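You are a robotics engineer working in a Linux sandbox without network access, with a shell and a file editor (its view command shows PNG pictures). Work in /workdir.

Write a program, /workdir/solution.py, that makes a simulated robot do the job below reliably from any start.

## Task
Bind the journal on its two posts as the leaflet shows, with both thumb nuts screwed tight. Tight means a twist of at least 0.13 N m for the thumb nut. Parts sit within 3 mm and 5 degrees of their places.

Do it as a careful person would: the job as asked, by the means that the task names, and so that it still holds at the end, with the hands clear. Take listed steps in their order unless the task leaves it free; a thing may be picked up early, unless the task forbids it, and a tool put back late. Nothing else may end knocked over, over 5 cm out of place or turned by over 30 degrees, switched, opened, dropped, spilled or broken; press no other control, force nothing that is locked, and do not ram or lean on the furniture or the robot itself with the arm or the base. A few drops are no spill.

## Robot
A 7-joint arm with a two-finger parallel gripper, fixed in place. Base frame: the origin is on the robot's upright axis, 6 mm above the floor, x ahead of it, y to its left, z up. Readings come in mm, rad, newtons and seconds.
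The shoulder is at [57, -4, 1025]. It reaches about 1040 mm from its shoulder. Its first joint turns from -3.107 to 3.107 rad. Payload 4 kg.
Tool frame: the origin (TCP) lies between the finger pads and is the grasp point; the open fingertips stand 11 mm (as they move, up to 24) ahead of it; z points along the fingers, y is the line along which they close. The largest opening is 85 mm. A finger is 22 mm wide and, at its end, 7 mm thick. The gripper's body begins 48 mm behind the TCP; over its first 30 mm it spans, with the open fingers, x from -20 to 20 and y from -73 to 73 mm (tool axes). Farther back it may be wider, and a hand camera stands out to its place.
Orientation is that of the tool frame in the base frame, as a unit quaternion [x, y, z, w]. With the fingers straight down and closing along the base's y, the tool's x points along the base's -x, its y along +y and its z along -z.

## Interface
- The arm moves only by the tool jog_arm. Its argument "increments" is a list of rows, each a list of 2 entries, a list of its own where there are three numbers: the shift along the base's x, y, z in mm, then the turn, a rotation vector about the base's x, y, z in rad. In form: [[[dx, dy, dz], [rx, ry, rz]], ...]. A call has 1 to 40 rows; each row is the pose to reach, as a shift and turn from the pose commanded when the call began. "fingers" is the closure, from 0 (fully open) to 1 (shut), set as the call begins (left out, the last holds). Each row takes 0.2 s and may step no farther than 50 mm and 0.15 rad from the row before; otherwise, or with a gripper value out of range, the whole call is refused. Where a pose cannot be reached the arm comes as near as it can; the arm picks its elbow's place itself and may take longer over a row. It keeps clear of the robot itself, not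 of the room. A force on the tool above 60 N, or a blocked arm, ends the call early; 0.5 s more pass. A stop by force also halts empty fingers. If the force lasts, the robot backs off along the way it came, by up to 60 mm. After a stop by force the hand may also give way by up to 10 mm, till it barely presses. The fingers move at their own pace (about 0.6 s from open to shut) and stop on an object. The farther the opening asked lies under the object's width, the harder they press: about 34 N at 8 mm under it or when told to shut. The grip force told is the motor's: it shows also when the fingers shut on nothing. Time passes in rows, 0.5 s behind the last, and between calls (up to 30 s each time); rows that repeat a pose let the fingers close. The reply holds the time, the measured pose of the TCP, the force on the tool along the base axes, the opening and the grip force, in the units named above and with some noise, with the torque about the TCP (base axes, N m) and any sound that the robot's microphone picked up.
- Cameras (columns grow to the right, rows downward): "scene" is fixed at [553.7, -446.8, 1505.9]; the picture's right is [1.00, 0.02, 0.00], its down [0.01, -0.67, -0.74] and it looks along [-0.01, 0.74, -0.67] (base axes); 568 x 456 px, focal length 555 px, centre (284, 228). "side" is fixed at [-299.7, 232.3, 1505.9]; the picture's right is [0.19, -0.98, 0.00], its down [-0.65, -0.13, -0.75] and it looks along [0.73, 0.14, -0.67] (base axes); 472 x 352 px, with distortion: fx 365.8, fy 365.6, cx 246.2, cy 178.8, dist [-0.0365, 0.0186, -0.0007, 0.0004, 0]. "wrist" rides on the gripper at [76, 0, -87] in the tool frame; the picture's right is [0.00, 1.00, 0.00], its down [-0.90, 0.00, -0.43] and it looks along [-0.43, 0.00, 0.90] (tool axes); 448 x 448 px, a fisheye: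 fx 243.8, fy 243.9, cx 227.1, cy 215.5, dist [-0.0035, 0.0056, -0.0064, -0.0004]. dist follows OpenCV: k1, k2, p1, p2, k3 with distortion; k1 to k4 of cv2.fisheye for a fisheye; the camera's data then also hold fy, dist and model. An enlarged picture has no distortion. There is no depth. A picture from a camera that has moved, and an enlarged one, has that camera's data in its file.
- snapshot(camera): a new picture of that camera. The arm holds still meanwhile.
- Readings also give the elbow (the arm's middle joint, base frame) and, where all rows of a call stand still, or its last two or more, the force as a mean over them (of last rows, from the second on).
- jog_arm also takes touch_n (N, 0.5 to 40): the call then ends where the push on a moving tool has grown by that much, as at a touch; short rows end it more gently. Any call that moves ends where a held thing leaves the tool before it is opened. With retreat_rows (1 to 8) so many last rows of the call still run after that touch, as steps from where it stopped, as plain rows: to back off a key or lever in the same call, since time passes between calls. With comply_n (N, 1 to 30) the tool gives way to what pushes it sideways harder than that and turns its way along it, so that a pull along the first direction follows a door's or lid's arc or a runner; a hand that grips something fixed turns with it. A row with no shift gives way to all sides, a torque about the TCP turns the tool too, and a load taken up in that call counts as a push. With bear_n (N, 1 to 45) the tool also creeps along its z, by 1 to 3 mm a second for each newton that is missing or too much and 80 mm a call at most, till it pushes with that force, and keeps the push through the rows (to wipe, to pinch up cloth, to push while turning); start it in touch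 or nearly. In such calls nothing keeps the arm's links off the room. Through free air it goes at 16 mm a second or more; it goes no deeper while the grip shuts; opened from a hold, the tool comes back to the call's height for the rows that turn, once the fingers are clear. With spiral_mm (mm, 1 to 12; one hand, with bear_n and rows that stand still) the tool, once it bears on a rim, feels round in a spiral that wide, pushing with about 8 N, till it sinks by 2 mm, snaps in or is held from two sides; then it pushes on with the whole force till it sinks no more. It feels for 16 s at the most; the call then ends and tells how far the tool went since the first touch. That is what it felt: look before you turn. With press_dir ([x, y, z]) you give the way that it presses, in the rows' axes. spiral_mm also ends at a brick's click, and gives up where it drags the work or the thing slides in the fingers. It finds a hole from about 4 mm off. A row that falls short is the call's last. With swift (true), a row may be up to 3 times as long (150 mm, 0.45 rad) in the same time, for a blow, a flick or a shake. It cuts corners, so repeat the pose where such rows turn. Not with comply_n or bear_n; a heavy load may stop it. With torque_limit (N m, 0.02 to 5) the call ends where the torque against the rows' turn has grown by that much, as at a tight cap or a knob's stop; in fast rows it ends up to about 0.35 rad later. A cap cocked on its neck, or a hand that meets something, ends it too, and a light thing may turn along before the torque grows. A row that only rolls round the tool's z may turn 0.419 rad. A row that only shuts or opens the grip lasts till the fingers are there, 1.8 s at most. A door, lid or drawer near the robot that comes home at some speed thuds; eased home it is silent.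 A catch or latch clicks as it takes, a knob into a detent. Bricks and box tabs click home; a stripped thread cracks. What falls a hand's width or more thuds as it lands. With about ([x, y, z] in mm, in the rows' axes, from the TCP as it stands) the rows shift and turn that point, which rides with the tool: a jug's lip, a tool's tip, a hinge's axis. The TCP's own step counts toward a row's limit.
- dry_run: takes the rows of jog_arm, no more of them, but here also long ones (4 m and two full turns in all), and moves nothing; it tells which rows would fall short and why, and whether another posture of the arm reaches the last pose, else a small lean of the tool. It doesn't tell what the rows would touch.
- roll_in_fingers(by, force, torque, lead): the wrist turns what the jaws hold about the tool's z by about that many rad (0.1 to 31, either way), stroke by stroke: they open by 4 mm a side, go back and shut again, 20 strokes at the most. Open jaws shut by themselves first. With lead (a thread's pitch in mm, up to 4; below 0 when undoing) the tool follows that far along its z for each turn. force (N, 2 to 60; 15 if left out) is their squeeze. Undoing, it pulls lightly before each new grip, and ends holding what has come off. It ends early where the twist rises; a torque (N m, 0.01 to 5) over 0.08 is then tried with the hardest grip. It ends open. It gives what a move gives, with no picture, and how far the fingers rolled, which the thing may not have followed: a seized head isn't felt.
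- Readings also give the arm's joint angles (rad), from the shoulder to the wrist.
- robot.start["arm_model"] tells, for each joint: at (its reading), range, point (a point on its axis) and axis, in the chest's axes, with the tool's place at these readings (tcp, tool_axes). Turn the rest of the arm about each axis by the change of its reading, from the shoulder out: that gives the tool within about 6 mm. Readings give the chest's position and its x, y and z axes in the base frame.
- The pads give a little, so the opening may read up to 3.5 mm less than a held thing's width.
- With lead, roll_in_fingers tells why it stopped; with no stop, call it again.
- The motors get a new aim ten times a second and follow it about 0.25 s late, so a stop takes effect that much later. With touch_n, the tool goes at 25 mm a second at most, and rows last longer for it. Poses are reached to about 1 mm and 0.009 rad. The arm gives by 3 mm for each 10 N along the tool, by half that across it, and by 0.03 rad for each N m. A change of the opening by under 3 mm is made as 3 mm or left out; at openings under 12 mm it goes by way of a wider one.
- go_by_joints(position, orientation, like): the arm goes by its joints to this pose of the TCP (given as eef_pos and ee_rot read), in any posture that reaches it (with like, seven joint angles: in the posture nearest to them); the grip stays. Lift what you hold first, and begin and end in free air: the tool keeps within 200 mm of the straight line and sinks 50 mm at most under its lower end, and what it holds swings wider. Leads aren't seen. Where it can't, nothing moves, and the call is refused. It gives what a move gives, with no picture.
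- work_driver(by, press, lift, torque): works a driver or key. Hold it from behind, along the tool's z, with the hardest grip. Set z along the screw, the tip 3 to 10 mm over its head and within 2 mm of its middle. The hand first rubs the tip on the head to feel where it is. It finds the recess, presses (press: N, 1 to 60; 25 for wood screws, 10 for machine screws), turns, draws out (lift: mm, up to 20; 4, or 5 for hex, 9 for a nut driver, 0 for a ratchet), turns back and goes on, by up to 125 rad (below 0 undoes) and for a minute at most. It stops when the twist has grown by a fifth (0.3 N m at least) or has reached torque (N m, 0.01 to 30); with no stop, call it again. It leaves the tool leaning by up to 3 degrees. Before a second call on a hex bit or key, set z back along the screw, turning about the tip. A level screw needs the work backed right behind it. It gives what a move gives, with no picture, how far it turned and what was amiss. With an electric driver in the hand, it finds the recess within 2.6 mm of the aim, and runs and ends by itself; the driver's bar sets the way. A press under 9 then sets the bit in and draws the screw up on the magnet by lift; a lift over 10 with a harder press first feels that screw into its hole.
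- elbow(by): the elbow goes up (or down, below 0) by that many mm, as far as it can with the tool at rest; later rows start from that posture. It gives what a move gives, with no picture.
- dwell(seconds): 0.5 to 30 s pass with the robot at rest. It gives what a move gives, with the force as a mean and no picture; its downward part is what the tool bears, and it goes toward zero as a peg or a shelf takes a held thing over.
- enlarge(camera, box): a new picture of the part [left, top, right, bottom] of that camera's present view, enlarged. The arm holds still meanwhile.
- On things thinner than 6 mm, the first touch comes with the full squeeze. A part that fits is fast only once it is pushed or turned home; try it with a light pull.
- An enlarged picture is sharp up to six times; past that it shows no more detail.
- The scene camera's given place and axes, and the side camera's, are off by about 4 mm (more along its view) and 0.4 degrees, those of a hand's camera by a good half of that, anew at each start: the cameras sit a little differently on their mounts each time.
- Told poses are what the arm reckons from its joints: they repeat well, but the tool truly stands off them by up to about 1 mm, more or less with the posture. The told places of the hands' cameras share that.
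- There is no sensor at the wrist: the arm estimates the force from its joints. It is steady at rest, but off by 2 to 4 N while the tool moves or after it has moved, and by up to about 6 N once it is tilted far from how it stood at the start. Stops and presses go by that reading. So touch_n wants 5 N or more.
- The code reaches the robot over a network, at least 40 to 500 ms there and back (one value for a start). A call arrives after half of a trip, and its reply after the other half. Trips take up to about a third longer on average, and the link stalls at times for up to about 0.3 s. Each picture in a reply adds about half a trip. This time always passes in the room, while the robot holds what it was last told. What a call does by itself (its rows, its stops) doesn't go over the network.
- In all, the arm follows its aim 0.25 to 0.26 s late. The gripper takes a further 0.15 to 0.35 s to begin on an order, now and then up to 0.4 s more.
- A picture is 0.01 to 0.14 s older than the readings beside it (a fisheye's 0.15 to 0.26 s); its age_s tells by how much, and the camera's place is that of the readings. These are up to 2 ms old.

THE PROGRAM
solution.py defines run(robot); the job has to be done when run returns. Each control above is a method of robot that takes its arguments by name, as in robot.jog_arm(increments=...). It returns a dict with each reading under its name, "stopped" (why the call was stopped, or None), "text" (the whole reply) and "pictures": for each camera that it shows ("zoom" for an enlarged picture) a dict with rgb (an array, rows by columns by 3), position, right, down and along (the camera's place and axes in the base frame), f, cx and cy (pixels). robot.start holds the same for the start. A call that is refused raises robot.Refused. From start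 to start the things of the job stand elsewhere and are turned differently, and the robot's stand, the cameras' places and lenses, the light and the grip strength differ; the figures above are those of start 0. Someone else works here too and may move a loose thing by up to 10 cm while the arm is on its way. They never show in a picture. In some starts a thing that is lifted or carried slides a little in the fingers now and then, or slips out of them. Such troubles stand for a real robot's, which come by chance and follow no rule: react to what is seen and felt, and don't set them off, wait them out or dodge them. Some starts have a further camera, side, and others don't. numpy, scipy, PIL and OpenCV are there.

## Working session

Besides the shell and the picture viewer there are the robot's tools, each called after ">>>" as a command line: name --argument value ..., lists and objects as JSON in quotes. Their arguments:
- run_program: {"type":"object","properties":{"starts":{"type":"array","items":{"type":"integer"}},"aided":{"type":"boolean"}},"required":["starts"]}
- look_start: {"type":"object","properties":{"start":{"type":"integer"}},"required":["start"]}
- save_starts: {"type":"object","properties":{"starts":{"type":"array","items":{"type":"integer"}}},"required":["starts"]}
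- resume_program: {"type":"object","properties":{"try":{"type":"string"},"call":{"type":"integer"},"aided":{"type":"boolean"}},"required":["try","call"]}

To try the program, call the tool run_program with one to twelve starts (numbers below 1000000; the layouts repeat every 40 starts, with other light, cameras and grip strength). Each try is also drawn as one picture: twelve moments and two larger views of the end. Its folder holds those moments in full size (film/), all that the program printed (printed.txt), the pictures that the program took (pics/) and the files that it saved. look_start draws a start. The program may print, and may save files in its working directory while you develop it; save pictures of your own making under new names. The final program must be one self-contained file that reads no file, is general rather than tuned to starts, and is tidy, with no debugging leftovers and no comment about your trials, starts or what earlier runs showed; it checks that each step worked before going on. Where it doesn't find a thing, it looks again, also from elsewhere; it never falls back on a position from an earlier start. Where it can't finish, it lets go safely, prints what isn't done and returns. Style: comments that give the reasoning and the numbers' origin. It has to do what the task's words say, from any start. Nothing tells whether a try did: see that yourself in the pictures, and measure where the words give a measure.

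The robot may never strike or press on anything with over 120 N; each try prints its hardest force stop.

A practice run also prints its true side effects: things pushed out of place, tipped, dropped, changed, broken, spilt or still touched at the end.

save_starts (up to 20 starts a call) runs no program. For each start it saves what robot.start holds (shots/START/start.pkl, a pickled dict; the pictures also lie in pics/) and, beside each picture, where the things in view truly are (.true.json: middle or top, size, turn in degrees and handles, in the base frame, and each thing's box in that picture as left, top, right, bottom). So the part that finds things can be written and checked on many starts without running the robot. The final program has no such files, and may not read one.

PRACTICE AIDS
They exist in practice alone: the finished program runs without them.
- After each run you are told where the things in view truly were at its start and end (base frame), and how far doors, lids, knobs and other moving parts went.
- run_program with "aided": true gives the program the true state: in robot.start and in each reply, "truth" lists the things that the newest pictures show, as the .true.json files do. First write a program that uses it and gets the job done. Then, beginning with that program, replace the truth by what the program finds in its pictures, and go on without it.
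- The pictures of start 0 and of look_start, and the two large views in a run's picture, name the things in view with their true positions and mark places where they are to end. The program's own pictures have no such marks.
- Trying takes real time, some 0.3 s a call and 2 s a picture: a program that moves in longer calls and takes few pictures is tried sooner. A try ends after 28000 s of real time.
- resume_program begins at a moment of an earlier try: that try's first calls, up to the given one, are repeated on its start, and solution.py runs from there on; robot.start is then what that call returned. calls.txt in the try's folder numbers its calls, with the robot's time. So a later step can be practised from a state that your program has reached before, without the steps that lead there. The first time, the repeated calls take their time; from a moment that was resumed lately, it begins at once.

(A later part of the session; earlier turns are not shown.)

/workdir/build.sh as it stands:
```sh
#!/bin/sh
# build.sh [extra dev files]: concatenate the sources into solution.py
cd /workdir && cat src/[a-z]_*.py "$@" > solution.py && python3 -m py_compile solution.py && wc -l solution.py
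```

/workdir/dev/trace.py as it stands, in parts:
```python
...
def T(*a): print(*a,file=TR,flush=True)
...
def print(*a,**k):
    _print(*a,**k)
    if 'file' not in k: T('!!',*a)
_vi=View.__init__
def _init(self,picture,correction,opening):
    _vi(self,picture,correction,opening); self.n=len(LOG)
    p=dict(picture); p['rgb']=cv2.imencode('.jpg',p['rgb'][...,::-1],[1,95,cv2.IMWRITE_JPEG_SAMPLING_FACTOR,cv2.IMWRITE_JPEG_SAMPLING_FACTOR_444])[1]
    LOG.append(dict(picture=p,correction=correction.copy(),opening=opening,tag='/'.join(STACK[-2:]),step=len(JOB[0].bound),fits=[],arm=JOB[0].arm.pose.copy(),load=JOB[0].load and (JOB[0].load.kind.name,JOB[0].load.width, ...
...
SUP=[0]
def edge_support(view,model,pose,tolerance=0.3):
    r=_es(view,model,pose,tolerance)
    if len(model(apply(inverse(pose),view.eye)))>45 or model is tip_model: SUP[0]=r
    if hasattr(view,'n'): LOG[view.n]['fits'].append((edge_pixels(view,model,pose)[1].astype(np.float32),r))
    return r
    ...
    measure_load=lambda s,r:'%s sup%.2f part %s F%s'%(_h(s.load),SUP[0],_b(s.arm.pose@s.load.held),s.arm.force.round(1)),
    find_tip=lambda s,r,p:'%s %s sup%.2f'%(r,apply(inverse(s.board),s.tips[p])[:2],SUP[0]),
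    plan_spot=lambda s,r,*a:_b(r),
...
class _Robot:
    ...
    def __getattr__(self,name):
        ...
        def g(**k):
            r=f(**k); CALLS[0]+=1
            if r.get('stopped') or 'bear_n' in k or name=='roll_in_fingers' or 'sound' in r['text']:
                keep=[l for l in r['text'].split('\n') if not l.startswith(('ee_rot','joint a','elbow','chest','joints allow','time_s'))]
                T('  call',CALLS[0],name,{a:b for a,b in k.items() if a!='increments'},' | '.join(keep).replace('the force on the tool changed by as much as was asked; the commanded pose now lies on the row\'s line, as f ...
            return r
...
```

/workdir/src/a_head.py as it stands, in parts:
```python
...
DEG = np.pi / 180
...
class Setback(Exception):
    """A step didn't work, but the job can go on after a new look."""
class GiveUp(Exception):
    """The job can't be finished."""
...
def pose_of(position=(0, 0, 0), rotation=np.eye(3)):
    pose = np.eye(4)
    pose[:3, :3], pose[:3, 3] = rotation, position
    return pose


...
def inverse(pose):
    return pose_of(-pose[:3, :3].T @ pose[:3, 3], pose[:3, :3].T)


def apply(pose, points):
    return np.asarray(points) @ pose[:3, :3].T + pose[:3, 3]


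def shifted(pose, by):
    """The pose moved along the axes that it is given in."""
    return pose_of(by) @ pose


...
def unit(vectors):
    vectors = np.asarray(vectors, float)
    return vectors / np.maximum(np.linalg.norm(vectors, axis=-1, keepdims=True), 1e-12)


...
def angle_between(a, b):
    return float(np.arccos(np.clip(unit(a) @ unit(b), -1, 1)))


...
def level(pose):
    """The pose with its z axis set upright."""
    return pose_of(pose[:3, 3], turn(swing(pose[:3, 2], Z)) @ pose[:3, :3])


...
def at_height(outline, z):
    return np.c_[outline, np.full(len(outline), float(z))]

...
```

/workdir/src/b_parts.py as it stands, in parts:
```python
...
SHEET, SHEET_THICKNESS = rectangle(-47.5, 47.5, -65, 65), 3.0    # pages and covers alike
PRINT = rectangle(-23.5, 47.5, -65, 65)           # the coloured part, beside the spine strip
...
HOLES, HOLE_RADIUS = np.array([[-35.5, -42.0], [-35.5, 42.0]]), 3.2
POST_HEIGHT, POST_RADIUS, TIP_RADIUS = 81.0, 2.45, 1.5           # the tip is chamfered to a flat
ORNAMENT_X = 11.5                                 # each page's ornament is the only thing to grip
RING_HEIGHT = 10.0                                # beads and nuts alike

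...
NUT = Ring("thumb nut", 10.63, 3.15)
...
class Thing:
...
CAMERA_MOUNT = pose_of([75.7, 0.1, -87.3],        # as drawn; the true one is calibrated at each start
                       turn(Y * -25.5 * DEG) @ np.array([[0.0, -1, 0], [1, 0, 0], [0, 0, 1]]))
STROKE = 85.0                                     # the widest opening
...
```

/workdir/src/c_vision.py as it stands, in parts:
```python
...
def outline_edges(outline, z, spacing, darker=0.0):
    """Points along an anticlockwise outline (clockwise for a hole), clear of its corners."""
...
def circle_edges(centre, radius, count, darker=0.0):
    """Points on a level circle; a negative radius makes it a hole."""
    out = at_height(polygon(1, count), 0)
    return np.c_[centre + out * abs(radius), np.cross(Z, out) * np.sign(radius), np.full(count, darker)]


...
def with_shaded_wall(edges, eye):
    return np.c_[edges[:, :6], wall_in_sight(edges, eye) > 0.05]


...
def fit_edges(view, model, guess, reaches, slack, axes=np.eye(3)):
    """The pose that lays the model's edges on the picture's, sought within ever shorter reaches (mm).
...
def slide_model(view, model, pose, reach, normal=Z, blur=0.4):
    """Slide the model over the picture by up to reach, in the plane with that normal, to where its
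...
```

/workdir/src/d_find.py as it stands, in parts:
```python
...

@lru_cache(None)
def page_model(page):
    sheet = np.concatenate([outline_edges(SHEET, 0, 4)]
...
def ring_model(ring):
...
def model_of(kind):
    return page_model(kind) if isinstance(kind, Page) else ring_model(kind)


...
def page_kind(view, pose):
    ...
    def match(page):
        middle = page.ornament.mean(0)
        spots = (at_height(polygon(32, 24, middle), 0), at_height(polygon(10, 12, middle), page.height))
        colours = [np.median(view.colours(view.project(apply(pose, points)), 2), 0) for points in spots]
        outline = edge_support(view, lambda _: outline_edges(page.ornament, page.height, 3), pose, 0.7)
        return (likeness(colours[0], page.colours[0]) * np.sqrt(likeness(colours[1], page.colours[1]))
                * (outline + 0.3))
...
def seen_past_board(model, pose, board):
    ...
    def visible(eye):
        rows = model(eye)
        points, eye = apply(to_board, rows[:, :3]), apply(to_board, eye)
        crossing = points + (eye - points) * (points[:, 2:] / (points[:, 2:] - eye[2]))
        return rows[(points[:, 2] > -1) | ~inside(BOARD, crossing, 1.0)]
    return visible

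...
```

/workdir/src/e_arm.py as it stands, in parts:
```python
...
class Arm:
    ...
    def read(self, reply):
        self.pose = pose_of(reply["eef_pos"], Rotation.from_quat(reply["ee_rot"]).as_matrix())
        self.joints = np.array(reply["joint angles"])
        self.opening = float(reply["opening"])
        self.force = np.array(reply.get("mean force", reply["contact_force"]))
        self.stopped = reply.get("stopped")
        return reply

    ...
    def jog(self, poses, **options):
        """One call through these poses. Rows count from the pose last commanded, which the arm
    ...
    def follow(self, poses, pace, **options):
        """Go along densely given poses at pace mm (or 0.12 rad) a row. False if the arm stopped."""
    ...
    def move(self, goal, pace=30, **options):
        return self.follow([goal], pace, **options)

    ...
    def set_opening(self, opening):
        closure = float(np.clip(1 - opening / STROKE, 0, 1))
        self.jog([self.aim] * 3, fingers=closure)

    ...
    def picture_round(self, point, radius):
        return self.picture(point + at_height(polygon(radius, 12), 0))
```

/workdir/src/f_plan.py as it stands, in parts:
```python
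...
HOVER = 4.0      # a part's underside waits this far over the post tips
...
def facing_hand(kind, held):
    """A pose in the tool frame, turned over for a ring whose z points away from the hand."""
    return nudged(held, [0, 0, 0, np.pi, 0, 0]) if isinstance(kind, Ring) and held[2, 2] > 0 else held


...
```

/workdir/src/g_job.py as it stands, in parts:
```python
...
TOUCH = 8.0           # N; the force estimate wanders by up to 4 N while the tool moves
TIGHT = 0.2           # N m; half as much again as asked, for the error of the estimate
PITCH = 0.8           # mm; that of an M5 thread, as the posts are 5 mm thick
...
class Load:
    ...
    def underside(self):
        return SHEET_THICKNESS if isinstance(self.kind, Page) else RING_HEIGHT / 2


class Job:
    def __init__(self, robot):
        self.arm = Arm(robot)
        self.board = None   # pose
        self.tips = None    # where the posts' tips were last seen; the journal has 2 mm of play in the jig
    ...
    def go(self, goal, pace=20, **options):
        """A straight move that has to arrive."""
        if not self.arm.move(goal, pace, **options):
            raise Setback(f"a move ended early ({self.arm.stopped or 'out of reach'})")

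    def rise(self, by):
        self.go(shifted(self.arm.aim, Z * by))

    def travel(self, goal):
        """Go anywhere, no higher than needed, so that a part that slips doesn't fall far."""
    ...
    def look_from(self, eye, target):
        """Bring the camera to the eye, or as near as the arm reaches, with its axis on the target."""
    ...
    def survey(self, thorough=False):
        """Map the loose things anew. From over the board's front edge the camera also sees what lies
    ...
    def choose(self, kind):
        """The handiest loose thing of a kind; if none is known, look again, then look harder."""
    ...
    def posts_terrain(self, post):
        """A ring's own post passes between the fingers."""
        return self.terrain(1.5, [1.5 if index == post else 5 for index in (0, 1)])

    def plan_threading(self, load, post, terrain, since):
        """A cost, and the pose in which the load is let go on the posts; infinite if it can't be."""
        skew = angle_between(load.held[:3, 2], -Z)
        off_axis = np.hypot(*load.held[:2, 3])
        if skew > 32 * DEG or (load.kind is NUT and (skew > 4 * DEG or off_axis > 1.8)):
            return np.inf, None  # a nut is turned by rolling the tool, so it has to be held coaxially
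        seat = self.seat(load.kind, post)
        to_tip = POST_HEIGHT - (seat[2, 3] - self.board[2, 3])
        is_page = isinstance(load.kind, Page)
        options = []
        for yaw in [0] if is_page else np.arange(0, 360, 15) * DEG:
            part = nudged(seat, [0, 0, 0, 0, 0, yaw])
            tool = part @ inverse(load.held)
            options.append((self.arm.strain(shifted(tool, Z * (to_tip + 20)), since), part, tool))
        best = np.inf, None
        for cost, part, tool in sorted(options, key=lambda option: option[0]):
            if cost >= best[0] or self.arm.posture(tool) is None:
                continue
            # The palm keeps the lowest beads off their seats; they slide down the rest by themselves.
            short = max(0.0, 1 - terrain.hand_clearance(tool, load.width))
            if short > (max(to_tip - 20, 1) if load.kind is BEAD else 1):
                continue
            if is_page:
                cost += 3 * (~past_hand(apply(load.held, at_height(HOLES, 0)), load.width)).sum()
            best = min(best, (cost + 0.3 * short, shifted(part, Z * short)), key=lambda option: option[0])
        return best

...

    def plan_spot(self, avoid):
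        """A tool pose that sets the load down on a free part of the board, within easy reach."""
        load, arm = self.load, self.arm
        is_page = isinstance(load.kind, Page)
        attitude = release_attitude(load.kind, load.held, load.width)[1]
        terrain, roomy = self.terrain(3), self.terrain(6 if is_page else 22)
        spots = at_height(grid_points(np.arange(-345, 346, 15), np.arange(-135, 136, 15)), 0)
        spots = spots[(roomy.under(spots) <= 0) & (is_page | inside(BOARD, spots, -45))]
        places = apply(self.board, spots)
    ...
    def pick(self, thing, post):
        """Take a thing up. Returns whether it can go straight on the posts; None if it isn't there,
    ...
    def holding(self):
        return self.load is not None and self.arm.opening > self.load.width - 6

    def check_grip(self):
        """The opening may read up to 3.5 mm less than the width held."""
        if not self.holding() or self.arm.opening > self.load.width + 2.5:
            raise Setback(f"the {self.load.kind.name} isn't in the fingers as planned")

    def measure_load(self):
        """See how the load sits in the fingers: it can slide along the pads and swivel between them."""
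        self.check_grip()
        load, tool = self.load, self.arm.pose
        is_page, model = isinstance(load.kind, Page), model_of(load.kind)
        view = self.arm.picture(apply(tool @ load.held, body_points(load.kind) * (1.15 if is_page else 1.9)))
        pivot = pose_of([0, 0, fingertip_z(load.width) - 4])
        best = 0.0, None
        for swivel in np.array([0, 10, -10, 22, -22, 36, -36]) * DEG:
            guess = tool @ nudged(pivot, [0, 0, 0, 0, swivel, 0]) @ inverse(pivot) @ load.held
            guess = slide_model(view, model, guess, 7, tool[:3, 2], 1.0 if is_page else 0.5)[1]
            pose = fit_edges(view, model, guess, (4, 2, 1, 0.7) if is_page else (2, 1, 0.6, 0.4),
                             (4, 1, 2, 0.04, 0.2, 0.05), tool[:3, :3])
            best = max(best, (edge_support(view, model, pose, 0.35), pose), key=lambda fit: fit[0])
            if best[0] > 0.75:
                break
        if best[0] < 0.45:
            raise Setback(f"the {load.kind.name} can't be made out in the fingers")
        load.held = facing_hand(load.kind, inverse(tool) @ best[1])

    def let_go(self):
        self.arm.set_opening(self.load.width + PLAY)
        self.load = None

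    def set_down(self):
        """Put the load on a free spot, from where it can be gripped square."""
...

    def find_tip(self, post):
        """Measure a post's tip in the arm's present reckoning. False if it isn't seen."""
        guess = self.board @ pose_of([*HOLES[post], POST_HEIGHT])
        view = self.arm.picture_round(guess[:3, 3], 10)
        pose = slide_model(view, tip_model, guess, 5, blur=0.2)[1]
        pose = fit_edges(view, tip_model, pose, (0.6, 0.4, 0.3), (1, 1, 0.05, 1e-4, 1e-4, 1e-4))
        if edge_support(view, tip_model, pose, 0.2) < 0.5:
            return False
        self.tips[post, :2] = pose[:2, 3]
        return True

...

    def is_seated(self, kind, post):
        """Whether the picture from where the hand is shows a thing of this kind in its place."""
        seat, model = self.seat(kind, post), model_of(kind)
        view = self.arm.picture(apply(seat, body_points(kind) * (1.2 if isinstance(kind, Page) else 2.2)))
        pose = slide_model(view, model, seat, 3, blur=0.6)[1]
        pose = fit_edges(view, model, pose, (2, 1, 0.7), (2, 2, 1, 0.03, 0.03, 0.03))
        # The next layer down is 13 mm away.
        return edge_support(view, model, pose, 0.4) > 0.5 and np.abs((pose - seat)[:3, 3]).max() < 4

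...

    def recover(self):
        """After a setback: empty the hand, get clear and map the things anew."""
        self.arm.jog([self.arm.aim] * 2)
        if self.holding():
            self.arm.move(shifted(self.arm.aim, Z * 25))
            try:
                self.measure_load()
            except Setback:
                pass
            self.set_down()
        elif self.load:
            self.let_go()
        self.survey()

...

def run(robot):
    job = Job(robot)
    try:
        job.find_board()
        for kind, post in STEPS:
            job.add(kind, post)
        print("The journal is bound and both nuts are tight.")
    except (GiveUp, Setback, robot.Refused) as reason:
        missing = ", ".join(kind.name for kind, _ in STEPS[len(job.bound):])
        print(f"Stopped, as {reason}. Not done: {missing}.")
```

View /tmp/a.png

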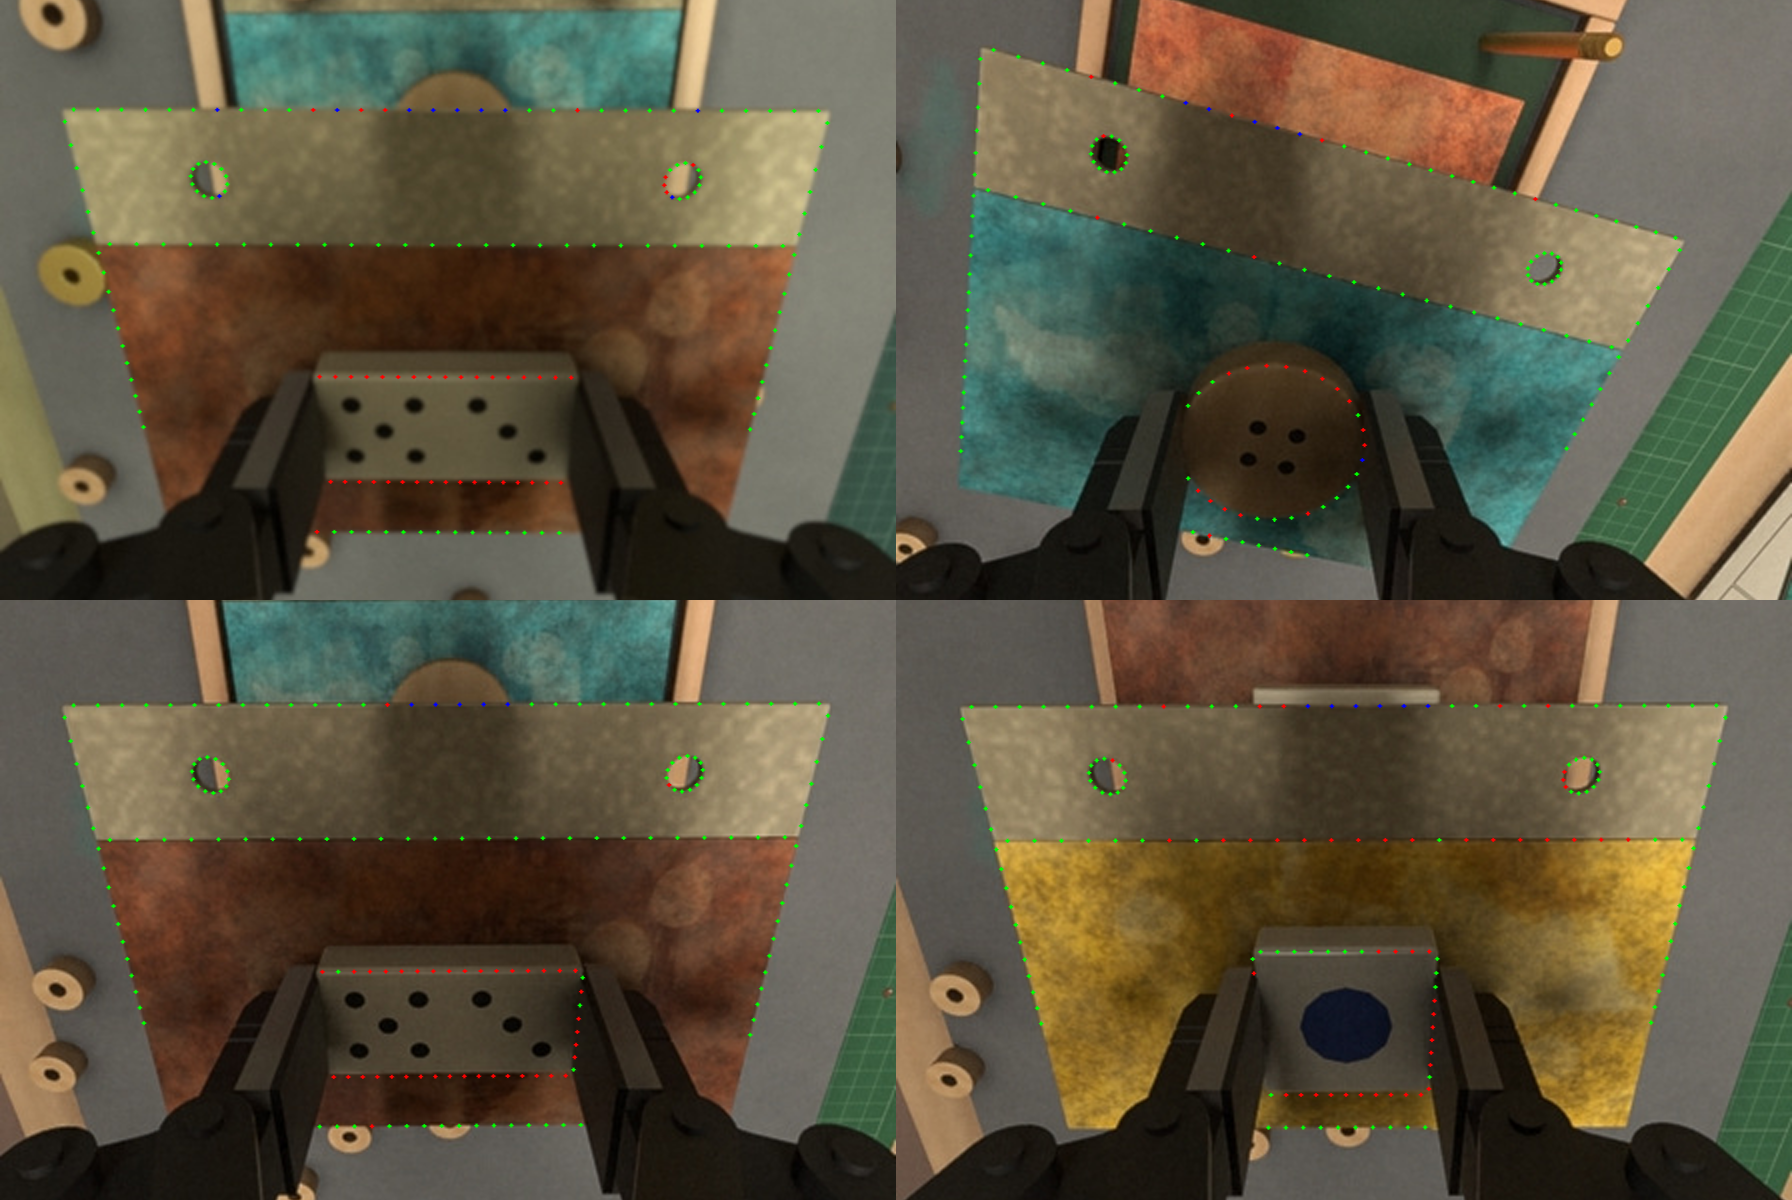

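```bash
cd /workdir && cat > dev/ed.py <<'E'
class Ed:
    def __init__(s,p): s.p=p; s.s=open(p).read()
    def __enter__(s): return s
    def __exit__(s,*a):
        if a[0] is None: open(s.p,'w').write(s.s)
    def rep(s,a,b):
        assert s.s.count(a)==1,(s.s.count(a),a)
        s.s=s.s.replace(a,b)
    def between(s,a,b,new):
        i=s.s.index(a); j=s.s.index(b,i) if b else len(s.s); s.s=s.s[:i]+new+s.s[j:]
E
python3 - <<'E'
from dev.ed import Ed
with Ed('src/d_find.py') as e:
    e.between("@lru_cache(None)\ndef page_model","@lru_cache(None)\ndef ring_model",'''SHEET_EDGES = np.concatenate([outline_edges(SHEET, 0, 4)]
                             + [circle_edges([*hole, 0], -HOLE_RADIUS, 14) for hole in HOLES])
SEAM_EDGES = np.array([edge for edge in outline_edges(PRINT, 0, 5) if edge[0] == PRINT[0, 0]])


def sheet_model(eye):
    return np.r_[with_shaded_wall(SHEET_EDGES, eye), SEAM_EDGES]


@lru_cache(None)
def page_model(page):
    top = outline_edges(page.ornament, page.height - BEVEL, 3)
    return lambda eye: np.r_[sheet_model(eye), with_shaded_wall(top, eye)]


''')
    e.rep("outline_edges(page.ornament, page.height, 3), pose, 0.7)","outline_edges(page.ornament, page.height - BEVEL, 3), pose, 0.7)")
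with Ed('src/b_parts.py') as e:
    e.rep("RING_HEIGHT = 10.0 ","BEVEL = 0.7                                       # its rounded edge shows this far below its top\nRING_HEIGHT = 10.0 ")
    e.rep("ORNAMENT_X = 11.5 ","THREAD = 10.0                                     # the threaded length; it ends in a small step\nORNAMENT_X = 11.5 ")
with Ed('src/g_job.py') as e:
    e.rep("""        is_page, model = isinstance(load.kind, Page), model_of(load.kind)
        view""","""        is_page = isinstance(load.kind, Page)
        model = sheet_model if is_page else ring_model(load.kind)
        view""")
    e.rep("""        load.held = facing_hand(load.kind, inverse(tool) @ best[1])
""","""        load.held = facing_hand(load.kind, inverse(tool) @ best[1])
        return view
""")
    e.rep("""        return SHEET_THICKNESS if isinstance(self.kind, Page) else RING_HEIGHT / 2
""","""        return SHEET_THICKNESS if isinstance(self.kind, Page) else RING_HEIGHT / 2

    @property
    def holes(self):
        \"\"\"Their lower mouths, in its own frame.\"\"\"
        return at_height(HOLES if isinstance(self.kind, Page) else np.zeros((1, 2)), -self.underside)
""")
    e.between("    def find_tip(self","    def is_seated(self",'''    def find_tips(self, post):
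        """Measure one post's tip, or both, in the arm's present reckoning. False if none is seen."""
        seen = False
        for index in (0, 1) if post is None else (post,):
            guess = self.board @ pose_of([*HOLES[index], POST_HEIGHT])
            view = self.arm.picture_round(guess[:3, 3], 10)
            pose = slide_model(view, tip_model, guess, 5, blur=0.2)[1]
            pose = fit_edges(view, tip_model, pose, (0.6, 0.4, 0.3), (1, 1, 0.05, 1e-4, 1e-4, 1e-4))
            if edge_support(view, tip_model, pose, 0.2) > 0.45:
                self.tips[index, :2], seen = pose[:2, 3], True
        return seen

    def carry_to_posts(self, post):
        """Bring the load beside the posts and measure their tips. Returns the height for letting go.

        The tool is already turned as it will be, and the camera almost plumb over the tips, so that
        the errors of the arm's reckoning and of the camera's mount drop out.
        """
        arm, load = self.arm, self.load
        part = self.plan_threading(load, post, self.posts_terrain(post), arm.aim)[1]
        if part is None:
            raise Setback(f"the {load.kind.name} can't be threaded in this grip")
        tool = shifted(part, Z * (self.tips[0, 2] + HOVER + 7 + load.underside - part[2, 3])) @ inverse(load.held)
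        if post is None:
            aside = 40 * self.board[:3, 0]
        else:
            aside = (part[:3, 3] - (tool @ CAMERA_MOUNT)[:3, 3]) * [1, 1, 0]
            aside = unit(aside) * np.clip(np.linalg.norm(aside) - 10, 30, 66)
        self.travel(shifted(tool, aside))
        self.check_grip()
        if not self.find_tips(post):
            raise Setback("the posts' tips aren't to be seen")
        return part[2, 3] - load.underside - self.tips[0, 2]

    def hole_offsets(self, post):
        """From the tips to the load's holes."""
        return apply(self.arm.pose @ self.load.held, self.load.holes) - (self.tips if post is None else self.tips[post])

    def over_tips(self, post, height):
        """The aim that puts the load level, with its holes this high over the tips."""
        part, seat = self.arm.pose @ self.load.held, self.seat(self.load.kind, post)
        axes = (seat if post is None else level(part))[:3, :3]  # a ring's turn about its bore is free
        goal = pose_of([*seat[:2, 3], self.tips[0, 2] + height + self.load.underside], axes)
        return goal @ inverse(part) @ self.arm.aim

    def line_up(self, post):
        """Bring the load's holes over the tips; it is measured again after each move, as it may slide."""
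        for _ in range(6):
            self.measure_load()
            # The arm's rounding leaves up to 0.7 mm; the posts' chamfers take 1.5 mm.
            offsets = self.hole_offsets(post) - Z * HOVER
            if (np.linalg.norm(offsets[:, :2], axis=1).max() < 0.9 and np.abs(offsets[:, 2]).max() < 1.5
                    and angle_between((self.arm.pose @ self.load.held)[:3, 2], Z) < 3 * DEG):
                return
            self.go(self.over_tips(post, HOVER), 15)
        raise Setback(f"the {self.load.kind.name} can't be lined up with the posts")

    def enter(self, post):
        """Lower the load over the tips. A miss swivels it in the fingers before much force is felt,
        so the camera has to confirm it."""
        height = 3 - THREAD
        arrived = self.arm.move(self.over_tips(post, height), 3, touch_n=TOUCH)
        self.measure_load()
        return arrived and self.hole_offsets(post)[:, 2].max() < height + 2.5

    def pass_step(self, post):
        """Where the thread ends, a hole catches on the post unless it is central to half a millimetre.
        A caught load is at a known height to the tips, so one view then gives its offset precisely."""
        arm, load = self.arm, self.load
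        for _ in range(12):
            if arm.follow([self.over_tips(post, height - THREAD) for height in (1.5, -5)], 1.5, touch_n=6):
                return True
            eye = self.measure_load().eye
            part, excess = arm.pose @ load.held, self.hole_offsets(post)[:, 2].mean() + THREAD
            if abs(excess) < 2:
                ray = apply(part, load.holes).mean(0) - eye
                load.held = inverse(arm.pose) @ shifted(part, -excess * ray / ray[2])
                self.find_tips(post)
        return False

    def thread(self, post):
        """Put the load on the posts and lower it to its seat."""
        arm, load = self.arm, self.load
        for _ in range(3):
            release = self.carry_to_posts(post)
            self.line_up(post)
            above = arm.aim
            if load.kind is NUT:
                self.screw(post)
                break
            if self.enter(post) and (release > -THREAD - 1 or self.pass_step(post)):
                rest = self.hole_offsets(post)[:, 2].mean() - release - 0.5
                arm.move(shifted(arm.aim, -Z * rest), 8 if rest > 10 else 2, touch_n=TOUCH)
                if self.hole_offsets(post)[:, 2].mean() < release + 3:
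                    self.let_go()
                    break
            self.check_grip()
            self.rise(above[2, 3] - arm.aim[2, 3])
        else:
            raise Setback(f"the {load.kind.name} doesn't go on the posts")
        self.rise(above[2, 3] + 8 - arm.aim[2, 3])

    def screw(self, post):
        arm = self.arm
        arm.move(self.over_tips(post, -THREAD - 2), 1.5, touch_n=6)
        self.measure_load()
        for _ in range(4):
            reply = arm.read(arm.robot.roll_in_fingers(by=31, lead=PITCH, torque=TIGHT))
            arm.aim = arm.pose.copy()
            arm.picture_round(self.tips[post], 25)
            if reply["stopped"]:
                break
        self.let_go()

''')
    e.between("    def recover(self","def run(robot)",'''    def empty_hand(self):
        """After a setback: what is still held goes to a free spot."""
        self.arm.jog([self.arm.aim] * 2)
        if self.holding():
            self.arm.move(shifted(self.arm.aim, Z * 25))
            try:
                self.measure_load()
            except Setback:
                pass
            self.set_down()
        elif self.load:
            self.let_go()

    def inspect(self, kind, post):
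        """Whether this step's thing is in its place after all, as seen from either side."""
        middle = self.seat(kind, post)[:3, 3]
        for side in (-70, 70):
            self.look_from(middle + self.board[:3, :3] @ [side, -50, 260 + self.board[2, 3] - middle[2]],
                           middle - 60 * self.board[:3, 1])
            if self.arm.opening < STROKE - 3:
                self.arm.set_opening(STROKE)
            if self.is_seated(kind, post):
                return True
        return False

    def add(self, kind, post):
        """One step of the leaflet."""
        troubled = False
        for _ in range(12):
            try:
                if troubled:
                    self.empty_hand()
                    if self.inspect(kind, post):
                        break
                    self.survey()
                    troubled = False
                direct = self.pick(self.choose(kind), post)
                if direct:
                    self.thread(post)
                    if self.is_seated(kind, post):
                        break
                    raise Setback(f"the {kind.name} isn't in its place")
                if direct is not None:
                    self.measure_load()
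                    self.set_down()
            except Setback as setback:
                print(f"Step {len(self.bound) + 1}: {setback}.")
                troubled = True
        else:
            raise GiveUp(f"the {kind.name} couldn't be put on")
        self.bound.append(Thing(kind, self.seat(kind, post)))


''')
with Ed('dev/trace.py') as e:
    e.between("    find_tip=","    plan_spot","""    find_tips=lambda s,r,p:'%s %s sup%.2f %s'%(r,apply(inverse(s.board),s.tips if p is None else s.tips[p])[...,:2].ravel(),SUP[0],'off %s'%s.hole_offsets(p).ravel() if 'pass_step' in STACK else ''),
    pass_step=None,
""")
    e.rep("    if 'file' not in k: T('!!',*a)\n","""    if 'file' not in k:
        T('!!',*a); SETBACKS.append(a)
        if len(SETBACKS)==MAXSET: raise GiveUp('dev: too many setbacks')
SETBACKS=[]; MAXSET=4; MAXTIME=1200
""")
    e.rep("            return r\n        return g","            if r.get('time_s',0)>MAXTIME: raise GiveUp('dev: time')\n            return r\n        return g")
    e.rep("('ee_rot','joint a'","('ee_rot','gripper_f','joint a'")
E
./build.sh dev/trace.py
```

```text
1665 solution.py
```

>>> run_program --starts '[2,5,6,7]'

```text
start 2: the program ran to its end; ended at 1074 s after 459 calls; force stops 0; side effects: none; picture: runs/018_start2/film.png
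truly, at the start (base frame, mm): teal journal page middle [745.0, 156.0, 762.0], turned 130.0 degrees; spacer bead middle [439.0, 124.0, 761.0], turned -59.0 degrees; spacer bead middle [645.0, 256.0, 761.0], turned 132.0 degrees; brown journal page middle [132.0, 523.0, 762.0], turned -50.0 degrees; spacer bead middle [378.0, 144.0, 761.0], turned 52.0 degrees; spacer bead middle [403.0, 210.0, 761.0], turned -174.0 degrees; yellow journal page middle [334.0, 529.0, 762.0], turned -46.0 degrees; spacer bead middle [466.0, 175.0, 761.0], turned 99.0 degrees; spacer bead middle [293.0, 293.0, 761.0], turned -7.0 degrees; pink journal page middle [598.0, 73.0, 762.0], turned 83.0 degrees; spacer bead middle [486.0, 296.0, 761.0], turned 132.0 degrees; spacer bead middle [441.0, 256.0, 761.0], turned -99.0 degrees; blue journal page middle [247.0, 626.0, 762.0], turned -47.0 degrees; spacer bead middle [545.0, 190.0, 761.0], turned 121.0 degrees; spacer bead middle [538.0, 343.0, 761.0], turned 132.0 degrees; front cover middle [194.0, 388.0, 762.0], turned 68.0 degrees
truly, at the end (base frame, mm): teal journal page middle [389.0, 351.0, 765.0], turned -49.0 degrees; spacer bead middle [333.0, 350.0, 819.0], turned -30.0 degrees; spacer bead middle [397.0, 405.0, 819.0], turned 160.0 degrees; brown journal page middle [388.0, 351.0, 778.0], turned -49.0 degrees; spacer bead middle [333.0, 350.0, 806.0], turned 65.0 degrees; spacer bead middle [397.0, 405.0, 780.0], turned -160.0 degrees; yellow journal page middle [389.0, 351.0, 791.0], turned -49.0 degrees; spacer bead middle [397.0, 405.0, 793.0], turned 113.0 degrees; spacer bead middle [334.0, 350.0, 780.0], turned 22.0 degrees; pink journal page middle [388.0, 350.0, 804.0], turned -49.0 degrees; spacer bead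 middle [397.0, 405.0, 767.0], turned 138.0 degrees; spacer bead middle [334.0, 350.0, 767.0], turned -72.0 degrees; blue journal page middle [389.0, 351.0, 817.0], turned -49.0 degrees; spacer bead middle [397.0, 405.0, 806.0], turned 150.0 degrees; spacer bead middle [334.0, 350.0, 793.0], turned 143.0 degrees; front cover middle [388.0, 351.0, 830.0], turned -49.0 degrees
Step 18: there is no way to grip the thumb nut.
The journal is bound and both nuts are tight.

start 5: the program ran to its end; ended at 1051 s after 595 calls; force stops 0; side effects: none; picture: runs/018_start5/film.png
truly, at the start (base frame, mm): teal journal page middle [732.0, 190.0, 763.0], turned 36.0 degrees; spacer bead middle [385.0, 238.0, 761.0], turned 176.0 degrees; spacer bead middle [506.0, 123.0, 761.0], turned -144.0 degrees; brown journal page middle [157.0, 580.0, 763.0], turned -51.0 degrees; spacer bead middle [437.0, 148.0, 761.0], turned 45.0 degrees; spacer bead middle [420.0, 187.0, 761.0], turned -96.0 degrees; yellow journal page middle [404.0, 542.0, 763.0], turned -47.0 degrees; spacer bead middle [291.0, 325.0, 761.0], turned 91.0 degrees; spacer bead middle [549.0, 154.0, 761.0], turned -75.0 degrees; pink journal page middle [616.0, 65.0, 763.0], turned 133.0 degrees; spacer bead middle [535.0, 287.0, 761.0], turned -20.0 degrees; spacer bead middle [572.0, 233.0, 761.0], turned 61.0 degrees; blue journal page middle [319.0, 639.0, 763.0], turned -48.0 degrees; spacer bead middle [546.0, 199.0, 761.0], turned -11.0 degrees; spacer bead middle [607.0, 354.0, 761.0], turned 131.0 degrees; front cover middle [259.0, 470.0, 762.0], turned -115.0 degrees
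truly, at the end (base frame, mm): teal journal page middle [458.0, 363.0, 766.0], turned -48.0 degrees; spacer bead middle [466.0, 417.0, 767.0], turned -169.0 degrees; spacer bead middle [467.0, 417.0, 819.0], turned -114.0 degrees; brown journal page middle [458.0, 363.0, 779.0], turned -48.0 degrees; spacer bead middle [466.0, 417.0, 806.0], turned 76.0 degrees; spacer bead middle [466.0, 417.0, 793.0], turned -125.0 degrees; yellow journal page middle [458.0, 363.0, 791.0], turned -49.0 degrees; spacer bead middle [404.0, 362.0, 793.0], turned 90.0 degrees; spacer bead middle [404.0, 362.0, 819.0], turned -40.0 degrees; pink journal page middle [459.0, 363.0, 804.0], turned -49.0 degrees; spacer bead middle [403.0, 361.0, 767.0], turned 8.0 degrees; spacer bead middle [466.0, 417.0, 780.0], turned 77.0 degrees; blue journal page middle [459.0, 363.0, 817.0], turned -49.0 degrees; spacer bead middle [404.0, 362.0, 806.0], turned 21.0 degrees; spacer bead middle [403.0, 361.0, 780.0], turned 147.0 degrees; front cover middle [458.0, 363.0, 830.0], turned -49.0 degrees
Step 10: the pink page can't be threaded in this grip.
Step 14: the spacer bead can't be threaded in this grip.
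Step 18: there is no way to grip the thumb nut.
Step 18: there is no way to grip the thumb nut.
Stopped, as dev: too many setbacks. Not done: thumb nut.

start 6: the program ran to its end; ended at 1212 s after 583 calls; force stops 0; side effects: none; picture: runs/018_start6/film.png
truly, at the start (base frame, mm): teal journal page middle [706.0, 230.0, 757.0], turned 4.0 degrees; spacer bead middle [375.0, 149.0, 755.0], turned 119.0 degrees; spacer bead middle [327.0, 248.0, 755.0], turned 49.0 degrees; brown journal page middle [29.0, 598.0, 755.0], turned 60.0 degrees; spacer bead middle [289.0, 302.0, 755.0], turned -19.0 degrees; spacer bead middle [481.0, 291.0, 755.0], turned -124.0 degrees; yellow journal page middle [292.0, 557.0, 757.0], turned -42.0 degrees; spacer bead middle [357.0, 190.0, 755.0], turned 111.0 degrees; spacer bead middle [665.0, 369.0, 737.0], turned -174.0 degrees; pink journal page middle [558.0, 126.0, 757.0], turned -142.0 degrees; spacer bead middle [460.0, 335.0, 755.0], turned 136.0 degrees; spacer bead middle [514.0, 246.0, 755.0], turned -175.0 degrees; blue journal page middle [198.0, 647.0, 757.0], turned -43.0 degrees; spacer bead middle [453.0, 249.0, 755.0], turned 119.0 degrees; spacer bead middle [509.0, 386.0, 755.0], turned 136.0 degrees; front cover middle [168.0, 443.0, 756.0], turned 144.0 degrees
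truly, at the end (base frame, mm): teal journal page middle [360.0, 384.0, 760.0], turned -45.0 degrees; spacer bead middle [366.0, 439.0, 800.0], turned 174.0 degrees; spacer bead middle [306.0, 380.0, 774.0], turned 79.0 degrees; brown journal page middle [360.0, 385.0, 773.0], turned -46.0 degrees; spacer bead middle [306.0, 380.0, 761.0], turned 26.0 degrees; spacer bead middle [306.0, 380.0, 813.0], turned -83.0 degrees; yellow journal page middle [360.0, 385.0, 786.0], turned -45.0 degrees; spacer bead middle [366.0, 439.0, 787.0], turned 136.0 degrees; spacer bead middle [366.0, 440.0, 813.0], turned -161.0 degrees; pink journal page middle [360.0, 385.0, 799.0], turned -45.0 degrees; spacer bead middle [365.0, 439.0, 761.0], turned 151.0 degrees; spacer bead middle [306.0, 381.0, 800.0], turned -153.0 degrees; blue journal page middle [361.0, 385.0, 812.0], turned -45.0 degrees; spacer bead middle [305.0, 380.0, 787.0], turned 147.0 degrees; spacer bead middle [366.0, 439.0, 774.0], turned 152.0 degrees; front cover middle [360.0, 385.0, 824.0], turned -46.0 degrees
Step 8: the spacer bead isn't in the fingers as planned.
Step 11: a move ended early (stopped in row 4: the held thing left the tool; the commanded pose is now the measured one).
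Step 15: there is no way to grip the spacer bead.
Stopped, as dev: time. Not done: thumb nut.
h>.GiveUp: dev: time

During handling of the above exception, another exception occurred:

Traceback (most recent call last):
  File "solution.py", line 1661, in run
    try: _run(_Robot(robot))
         ~~~~^^^^^^^^^^^^^^^
  File "solution.py", line 1582, in run
    print(f"Stopped, as {reason}. Not done: {missing}.")
    ~~~~~^^^^^^^^^^^^^^^^^^^^^^^^^^^^^^^^^^^^^^^^^^^^^^^
  File "solution.py", line 1595, in print
    if len(SETBACKS)==MAXSET: raise GiveUp('dev: too many setbacks')
                              ^^^^^^^^^^^^^^^^^^^^^^^^^^^^^^^^^^^^^^
<run_path>.GiveUp: dev: too many setbacks

start 7: the program ran to its end; ended at 1043 s after 498 calls; force stops 0; side effects: none; picture: runs/018_start7/film.png
truly, at the start (base frame, mm): teal journal page middle [811.0, 75.0, 758.0], turned 59.0 degrees; spacer bead middle [500.0, 70.0, 757.0], turned -116.0 degrees; spacer bead middle [476.0, 160.0, 757.0], turned 141.0 degrees; brown journal page middle [219.0, 445.0, 758.0], turned -114.0 degrees; spacer bead middle [462.0, 86.0, 757.0], turned 98.0 degrees; spacer bead middle [641.0, 51.0, 757.0], turned 154.0 degrees; yellow journal page middle [456.0, 432.0, 758.0], turned -44.0 degrees; spacer bead middle [434.0, 138.0, 757.0], turned 63.0 degrees; spacer bead middle [528.0, 31.0, 757.0], turned -161.0 degrees; pink journal page middle [721.0, -100.0, 755.0], turned -169.0 degrees; spacer bead middle [616.0, 205.0, 757.0], turned 134.0 degrees; spacer bead middle [733.0, 145.0, 757.0], turned 110.0 degrees; blue journal page middle [365.0, 525.0, 758.0], turned -45.0 degrees; spacer bead middle [653.0, 92.0, 757.0], turned -112.0 degrees; spacer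 bead middle [667.0, 253.0, 757.0], turned 134.0 degrees; front cover middle [339.0, 299.0, 758.0], turned 94.0 degrees
truly, at the end (base frame, mm): teal journal page middle [518.0, 256.0, 761.0], turned -47.0 degrees; spacer bead middle [525.0, 310.0, 789.0], turned -90.0 degrees; spacer bead middle [463.0, 253.0, 763.0], turned 163.0 degrees; brown journal page middle [517.0, 255.0, 774.0], turned -47.0 degrees; spacer bead middle [463.0, 252.0, 789.0], turned 117.0 degrees; spacer bead middle [463.0, 252.0, 814.0], turned -179.0 degrees; yellow journal page middle [518.0, 256.0, 787.0], turned -47.0 degrees; spacer bead middle [463.0, 252.0, 776.0], turned 85.0 degrees; spacer bead middle [524.0, 310.0, 801.0], turned -132.0 degrees; pink journal page middle [518.0, 256.0, 800.0], turned -46.0 degrees; spacer bead middle [525.0, 310.0, 763.0], turned 154.0 degrees; spacer bead middle [525.0, 310.0, 814.0], turned 116.0 degrees; blue journal page middle [517.0, 255.0, 813.0], turned -47.0 degrees; spacer bead middle [463.0, 252.0, 801.0], turned -98.0 degrees; spacer bead middle [524.0, 310.0, 776.0], turned 155.0 degrees; front cover middle [517.0, 255.0, 825.0], turned -47.0 degrees
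The journal is bound and both nuts are tight.
```

```bash
cd /workdir; for s in 2 5 6 7; do tail -n1 runs/018_start$s/trace.txt; done; sed -n '/==== 16/,$p' runs/018_start7/trace.txt | cut -c1-420; for s in 2 5 6 7; do echo; echo -n "$s: "; awk '/TOUCH/{n++} /====/{printf "%d ", n; n=0}' runs/018_start$s/trace.txt; done; echo; grep -h -A1 'off \[' runs/018_start7/trace.txt | grep -v '^--' | cut -c1-130 | awk '/off/{printf "%s", $0; next} {print (/TOUCH/ ? " -> caught" : " -> PASS")}' | cut -d' ' -f4- | head -40
```

```text
wall 4413 s
wall 3202 s
wall 4379 s
wall 5652 s
add[c453 v204 1.7s] ==== 16 front cover done
plan_grasp[c453 v204 0.1s] [199.3  29.9  25.8] y75 t0.0 held [ 0.   -0.   20.79] sk0.0 direct True
look_closely[c456 v205 0.1s] thumb nut [199.7  29.7   5. ] y-0 t0.0 e52 sup0.84 
plan_grasp[c456 v205 0.1s] [199.7  29.7  25.8] y75 t0.0 held [ 0.    0.   20.77] sk0.0 direct True
pick[c460 v205 0.5s] open 21.6 q[0.14 1.04 0.37]
find_tips[c462 v206 0.0s] True [-34.56 -41.81] sup1.00 
measure_load[c463 v207 0.0s] [ 0.01  0.72 19.46] sk0.2 sup0.88 part [ -33.  -107.7   97.9] y15 t0.0 F[ 2.2  0.3 -1.3]
measure_load[c465 v208 0.0s] [-0.09  0.24 19.02] sk0.7 sup0.91 part [-35.2 -41.6  90.4] y15 t1.0 F[ 1.1 -0.6  0.1]
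  call 466 jog_arm {'touch_n': 6} eef_pos: [463.7, 252.0, 852.1] | contact_force: [2.0, 1.2, 1.8] | moment: [-0.35, 0.39, 0.01] | opening: 21.6 | stopped in row 8: TOUCH
measure_load[c467 v209 0.0s] [-0.12  0.61 18.97] sk0.8 sup0.93 part [-34.7 -41.8  81.9] y15 t0.7 F[2.  1.2 1.8]
  call 468 roll_in_fingers {'by': 31, 'lead': 0.8, 'torque': 0.2} eef_pos: [462.1, 251.6, 850.4] | contact_force: [0.9, -0.5, 0.4] | mean force: [0.82, -0.32, 0.37] | moment: [-0.15, 0.36, 0.01] | opening: 32.8 | fingers rolled: 16.406 | strokes: 6
  call 470 roll_in_fingers {'by': 31, 'lead': 0.8, 'torque': 0.2} eef_pos: [461.8, 252.3, 849.7] | contact_force: [1.9, 0.7, 0.3] | mean force: [1.9, 0.67, 0.24] | moment: [-0.31, 0.48, -0.05] | opening: 32.3 | fingers rolled: 15.708 | strokes: 6
  call 472 roll_in_fingers {'by': 31, 'lead': 0.8, 'torque': 0.2} eef_pos: [461.5, 252.5, 849.3] | contact_force: [1.3, -1.1, -0.2] | mean force: [1.27, -1.21, -0.14] | moment: [-0.16, 0.27, -0.16] | opening: 32.8 | fingers rolled: 6.301 | strokes: 5 | stopped: the twist at the wrist rose to the torque asked for
is_seated[c476 v213 0.0s] True sup0.95
add[c476 v213 1.9s] ==== 17 thumb nut done
plan_grasp[c476 v213 0.1s] [195.2 -98.3  25.8] y15 t0.0 held [ 0.   -0.   20.78] sk0.0 direct True
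look_closely[c478 v214 0.1s] thumb nut [194.3 -98.3   5. ] y-0 t0.1 e61 sup0.95 
plan_grasp[c478 v214 0.1s] [194.3 -98.3  25.8] y15 t0.1 held [-0.    0.   20.78] sk0.0 direct True
pick[c482 v214 0.5s] open 21.6 q[ 0.16  1.54 -0.5 ]
find_tips[c484 v215 0.0s] True [-33.95  41.59] sup0.89 
measure_load[c485 v216 0.0s] [ 0.21  1.23 19.68] sk0.3 sup0.97 part [-80.5  -5.3  97.5] y30 t0.4 F[ 1.3 -0.3 -0.1]
measure_load[c487 v217 0.0s] [ 0.09  0.65 19.99] sk0.4 sup0.97 part [-33.5  42.1  90.1] y30 t0.4 F[ 0.3 -0.3 -1.1]
  call 488 jog_arm {'touch_n': 6} eef_pos: [524.5, 310.7, 852.2] | contact_force: [1.9, 0.5, 0.5] | moment: [-0.25, 0.31, -0.1] | opening: 21.1 | stopped in row 10: TOUCH
measure_load[c489 v218 0.0s] [-0.52  0.65 19.91] sk0.7 sup0.95 part [-34.6  41.9  81.1] y30 t0.6 F[1.9 0.5 0.5]
  call 490 roll_in_fingers {'by': 31, 'lead': 0.8, 'torque': 0.2} eef_pos: [523.8, 310.6, 850.9] | contact_force: [2.2, -0.2, -0.1] | mean force: [2.23, -0.29, -0.15] | moment: [-0.25, 0.41, -0.06] | opening: 32.8 | fingers rolled: 15.359 | strokes: 6
  call 492 roll_in_fingers {'by': 31, 'lead': 0.8, 'torque': 0.2} eef_pos: [523.1, 311.2, 850.5] | contact_force: [1.7, -0.5, 0.9] | mean force: [1.6, -0.5, 0.97] | moment: [-0.34, 0.33, -0.05] | opening: 32.1 | fingers rolled: 15.708 | strokes: 6
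  call 494 roll_in_fingers {'by': 31, 'lead': 0.8, 'torque': 0.2} eef_pos: [525.2, 309.6, 849.7] | contact_force: [-0.2, 0.1, -0.7] | mean force: [-0.21, 0.74, -0.73] | moment: [-0.37, 0.04, -0.14] | opening: 32.1 | fingers rolled: 7.33 | strokes: 5 | stopped: the twist at the wrist rose to the torque asked for
is_seated[c498 v222 0.0s] True sup0.95
add[c498 v222 1.8s] ==== 18 thumb nut done
!! The journal is bound and both nuts are tight.
wall 5652 s

2: 0 0 1 2 0 0 1 0 0 0 0 0 0 0 0 0 1 1 
5: 0 0 0 0 0 0 3 1 0 1 1 0 0 1 0 1 1 
6: 0 1 0 0 1 0 0 0 2 0 1 0 0 2 1 0 1 
7: 2 1 0 0 0 0 0 3 1 0 1 0 0 1 0 8 1 1 
True [-35.77 -41.77] sup0.76 off [  0.59   0.67 -10.  ] -> PASS
True [-33.31 -42.1 ] sup0.71 off [  0.01  -0.89 -10.  ] -> PASS
True [-33.28 -42.  ] sup0.75 off [  0.12   0.58 -10.  ] -> PASS
True [-33.29 -41.92] sup0.74 off [  0.13   0.46 -10.  ] -> PASS
True [-33.38  41.86] sup0.65 off [  0.64  -0.23 -10.  ] -> PASS
True [-33.38 -42.33] sup0.65 off [  0.6   -0.79 -10.  ] -> PASS
True [-33.49 -42.27] sup0.84 off [  0.94  -0.49 -10.  ] -> PASS
True [-33.49 -42.27 -34.44  41.  ] sup0.93 off [ -0.39  -0.3   -9.84  -0.08   0.42 -10.16] -> PASS
True [-33.49 -42.27 -34.5   41.37] sup0.86 off [ -0.43   0.13  -9.94  -0.44   0.63 -10.06] -> PASS
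True [-33.49 -42.27 -34.69  41.68] sup0.88 off [ -0.08   0.15  -9.85  -0.23   0.36 -10.15] -> PASS
True [-33.49 -42.27 -34.73  41.6 ] sup0.88 off [ -0.19   0.11  -9.88  -0.36   0.44 -10.12] -> PASS
True [-33.49 -42.27 -34.69  41.67] sup0.91 off [  0.23  -0.06  -9.85  -0.11   0.35 -10.15] -> PASS
True [-33.49 -42.27 -34.63  42.01] sup0.88 off [  0.03   0.34  -9.94  -0.2    0.17 -10.06] -> PASS
True [-33.49 -42.27 -34.57  42.01] sup0.88 off [  0.48   0.06  -9.89   0.17  -0.04 -10.11] -> PASS
True [-33.49 -42.27 -34.5   42.  ] sup0.91 off [  0.51   0.02  -9.85   0.16  -0.02 -10.15] -> PASS
```

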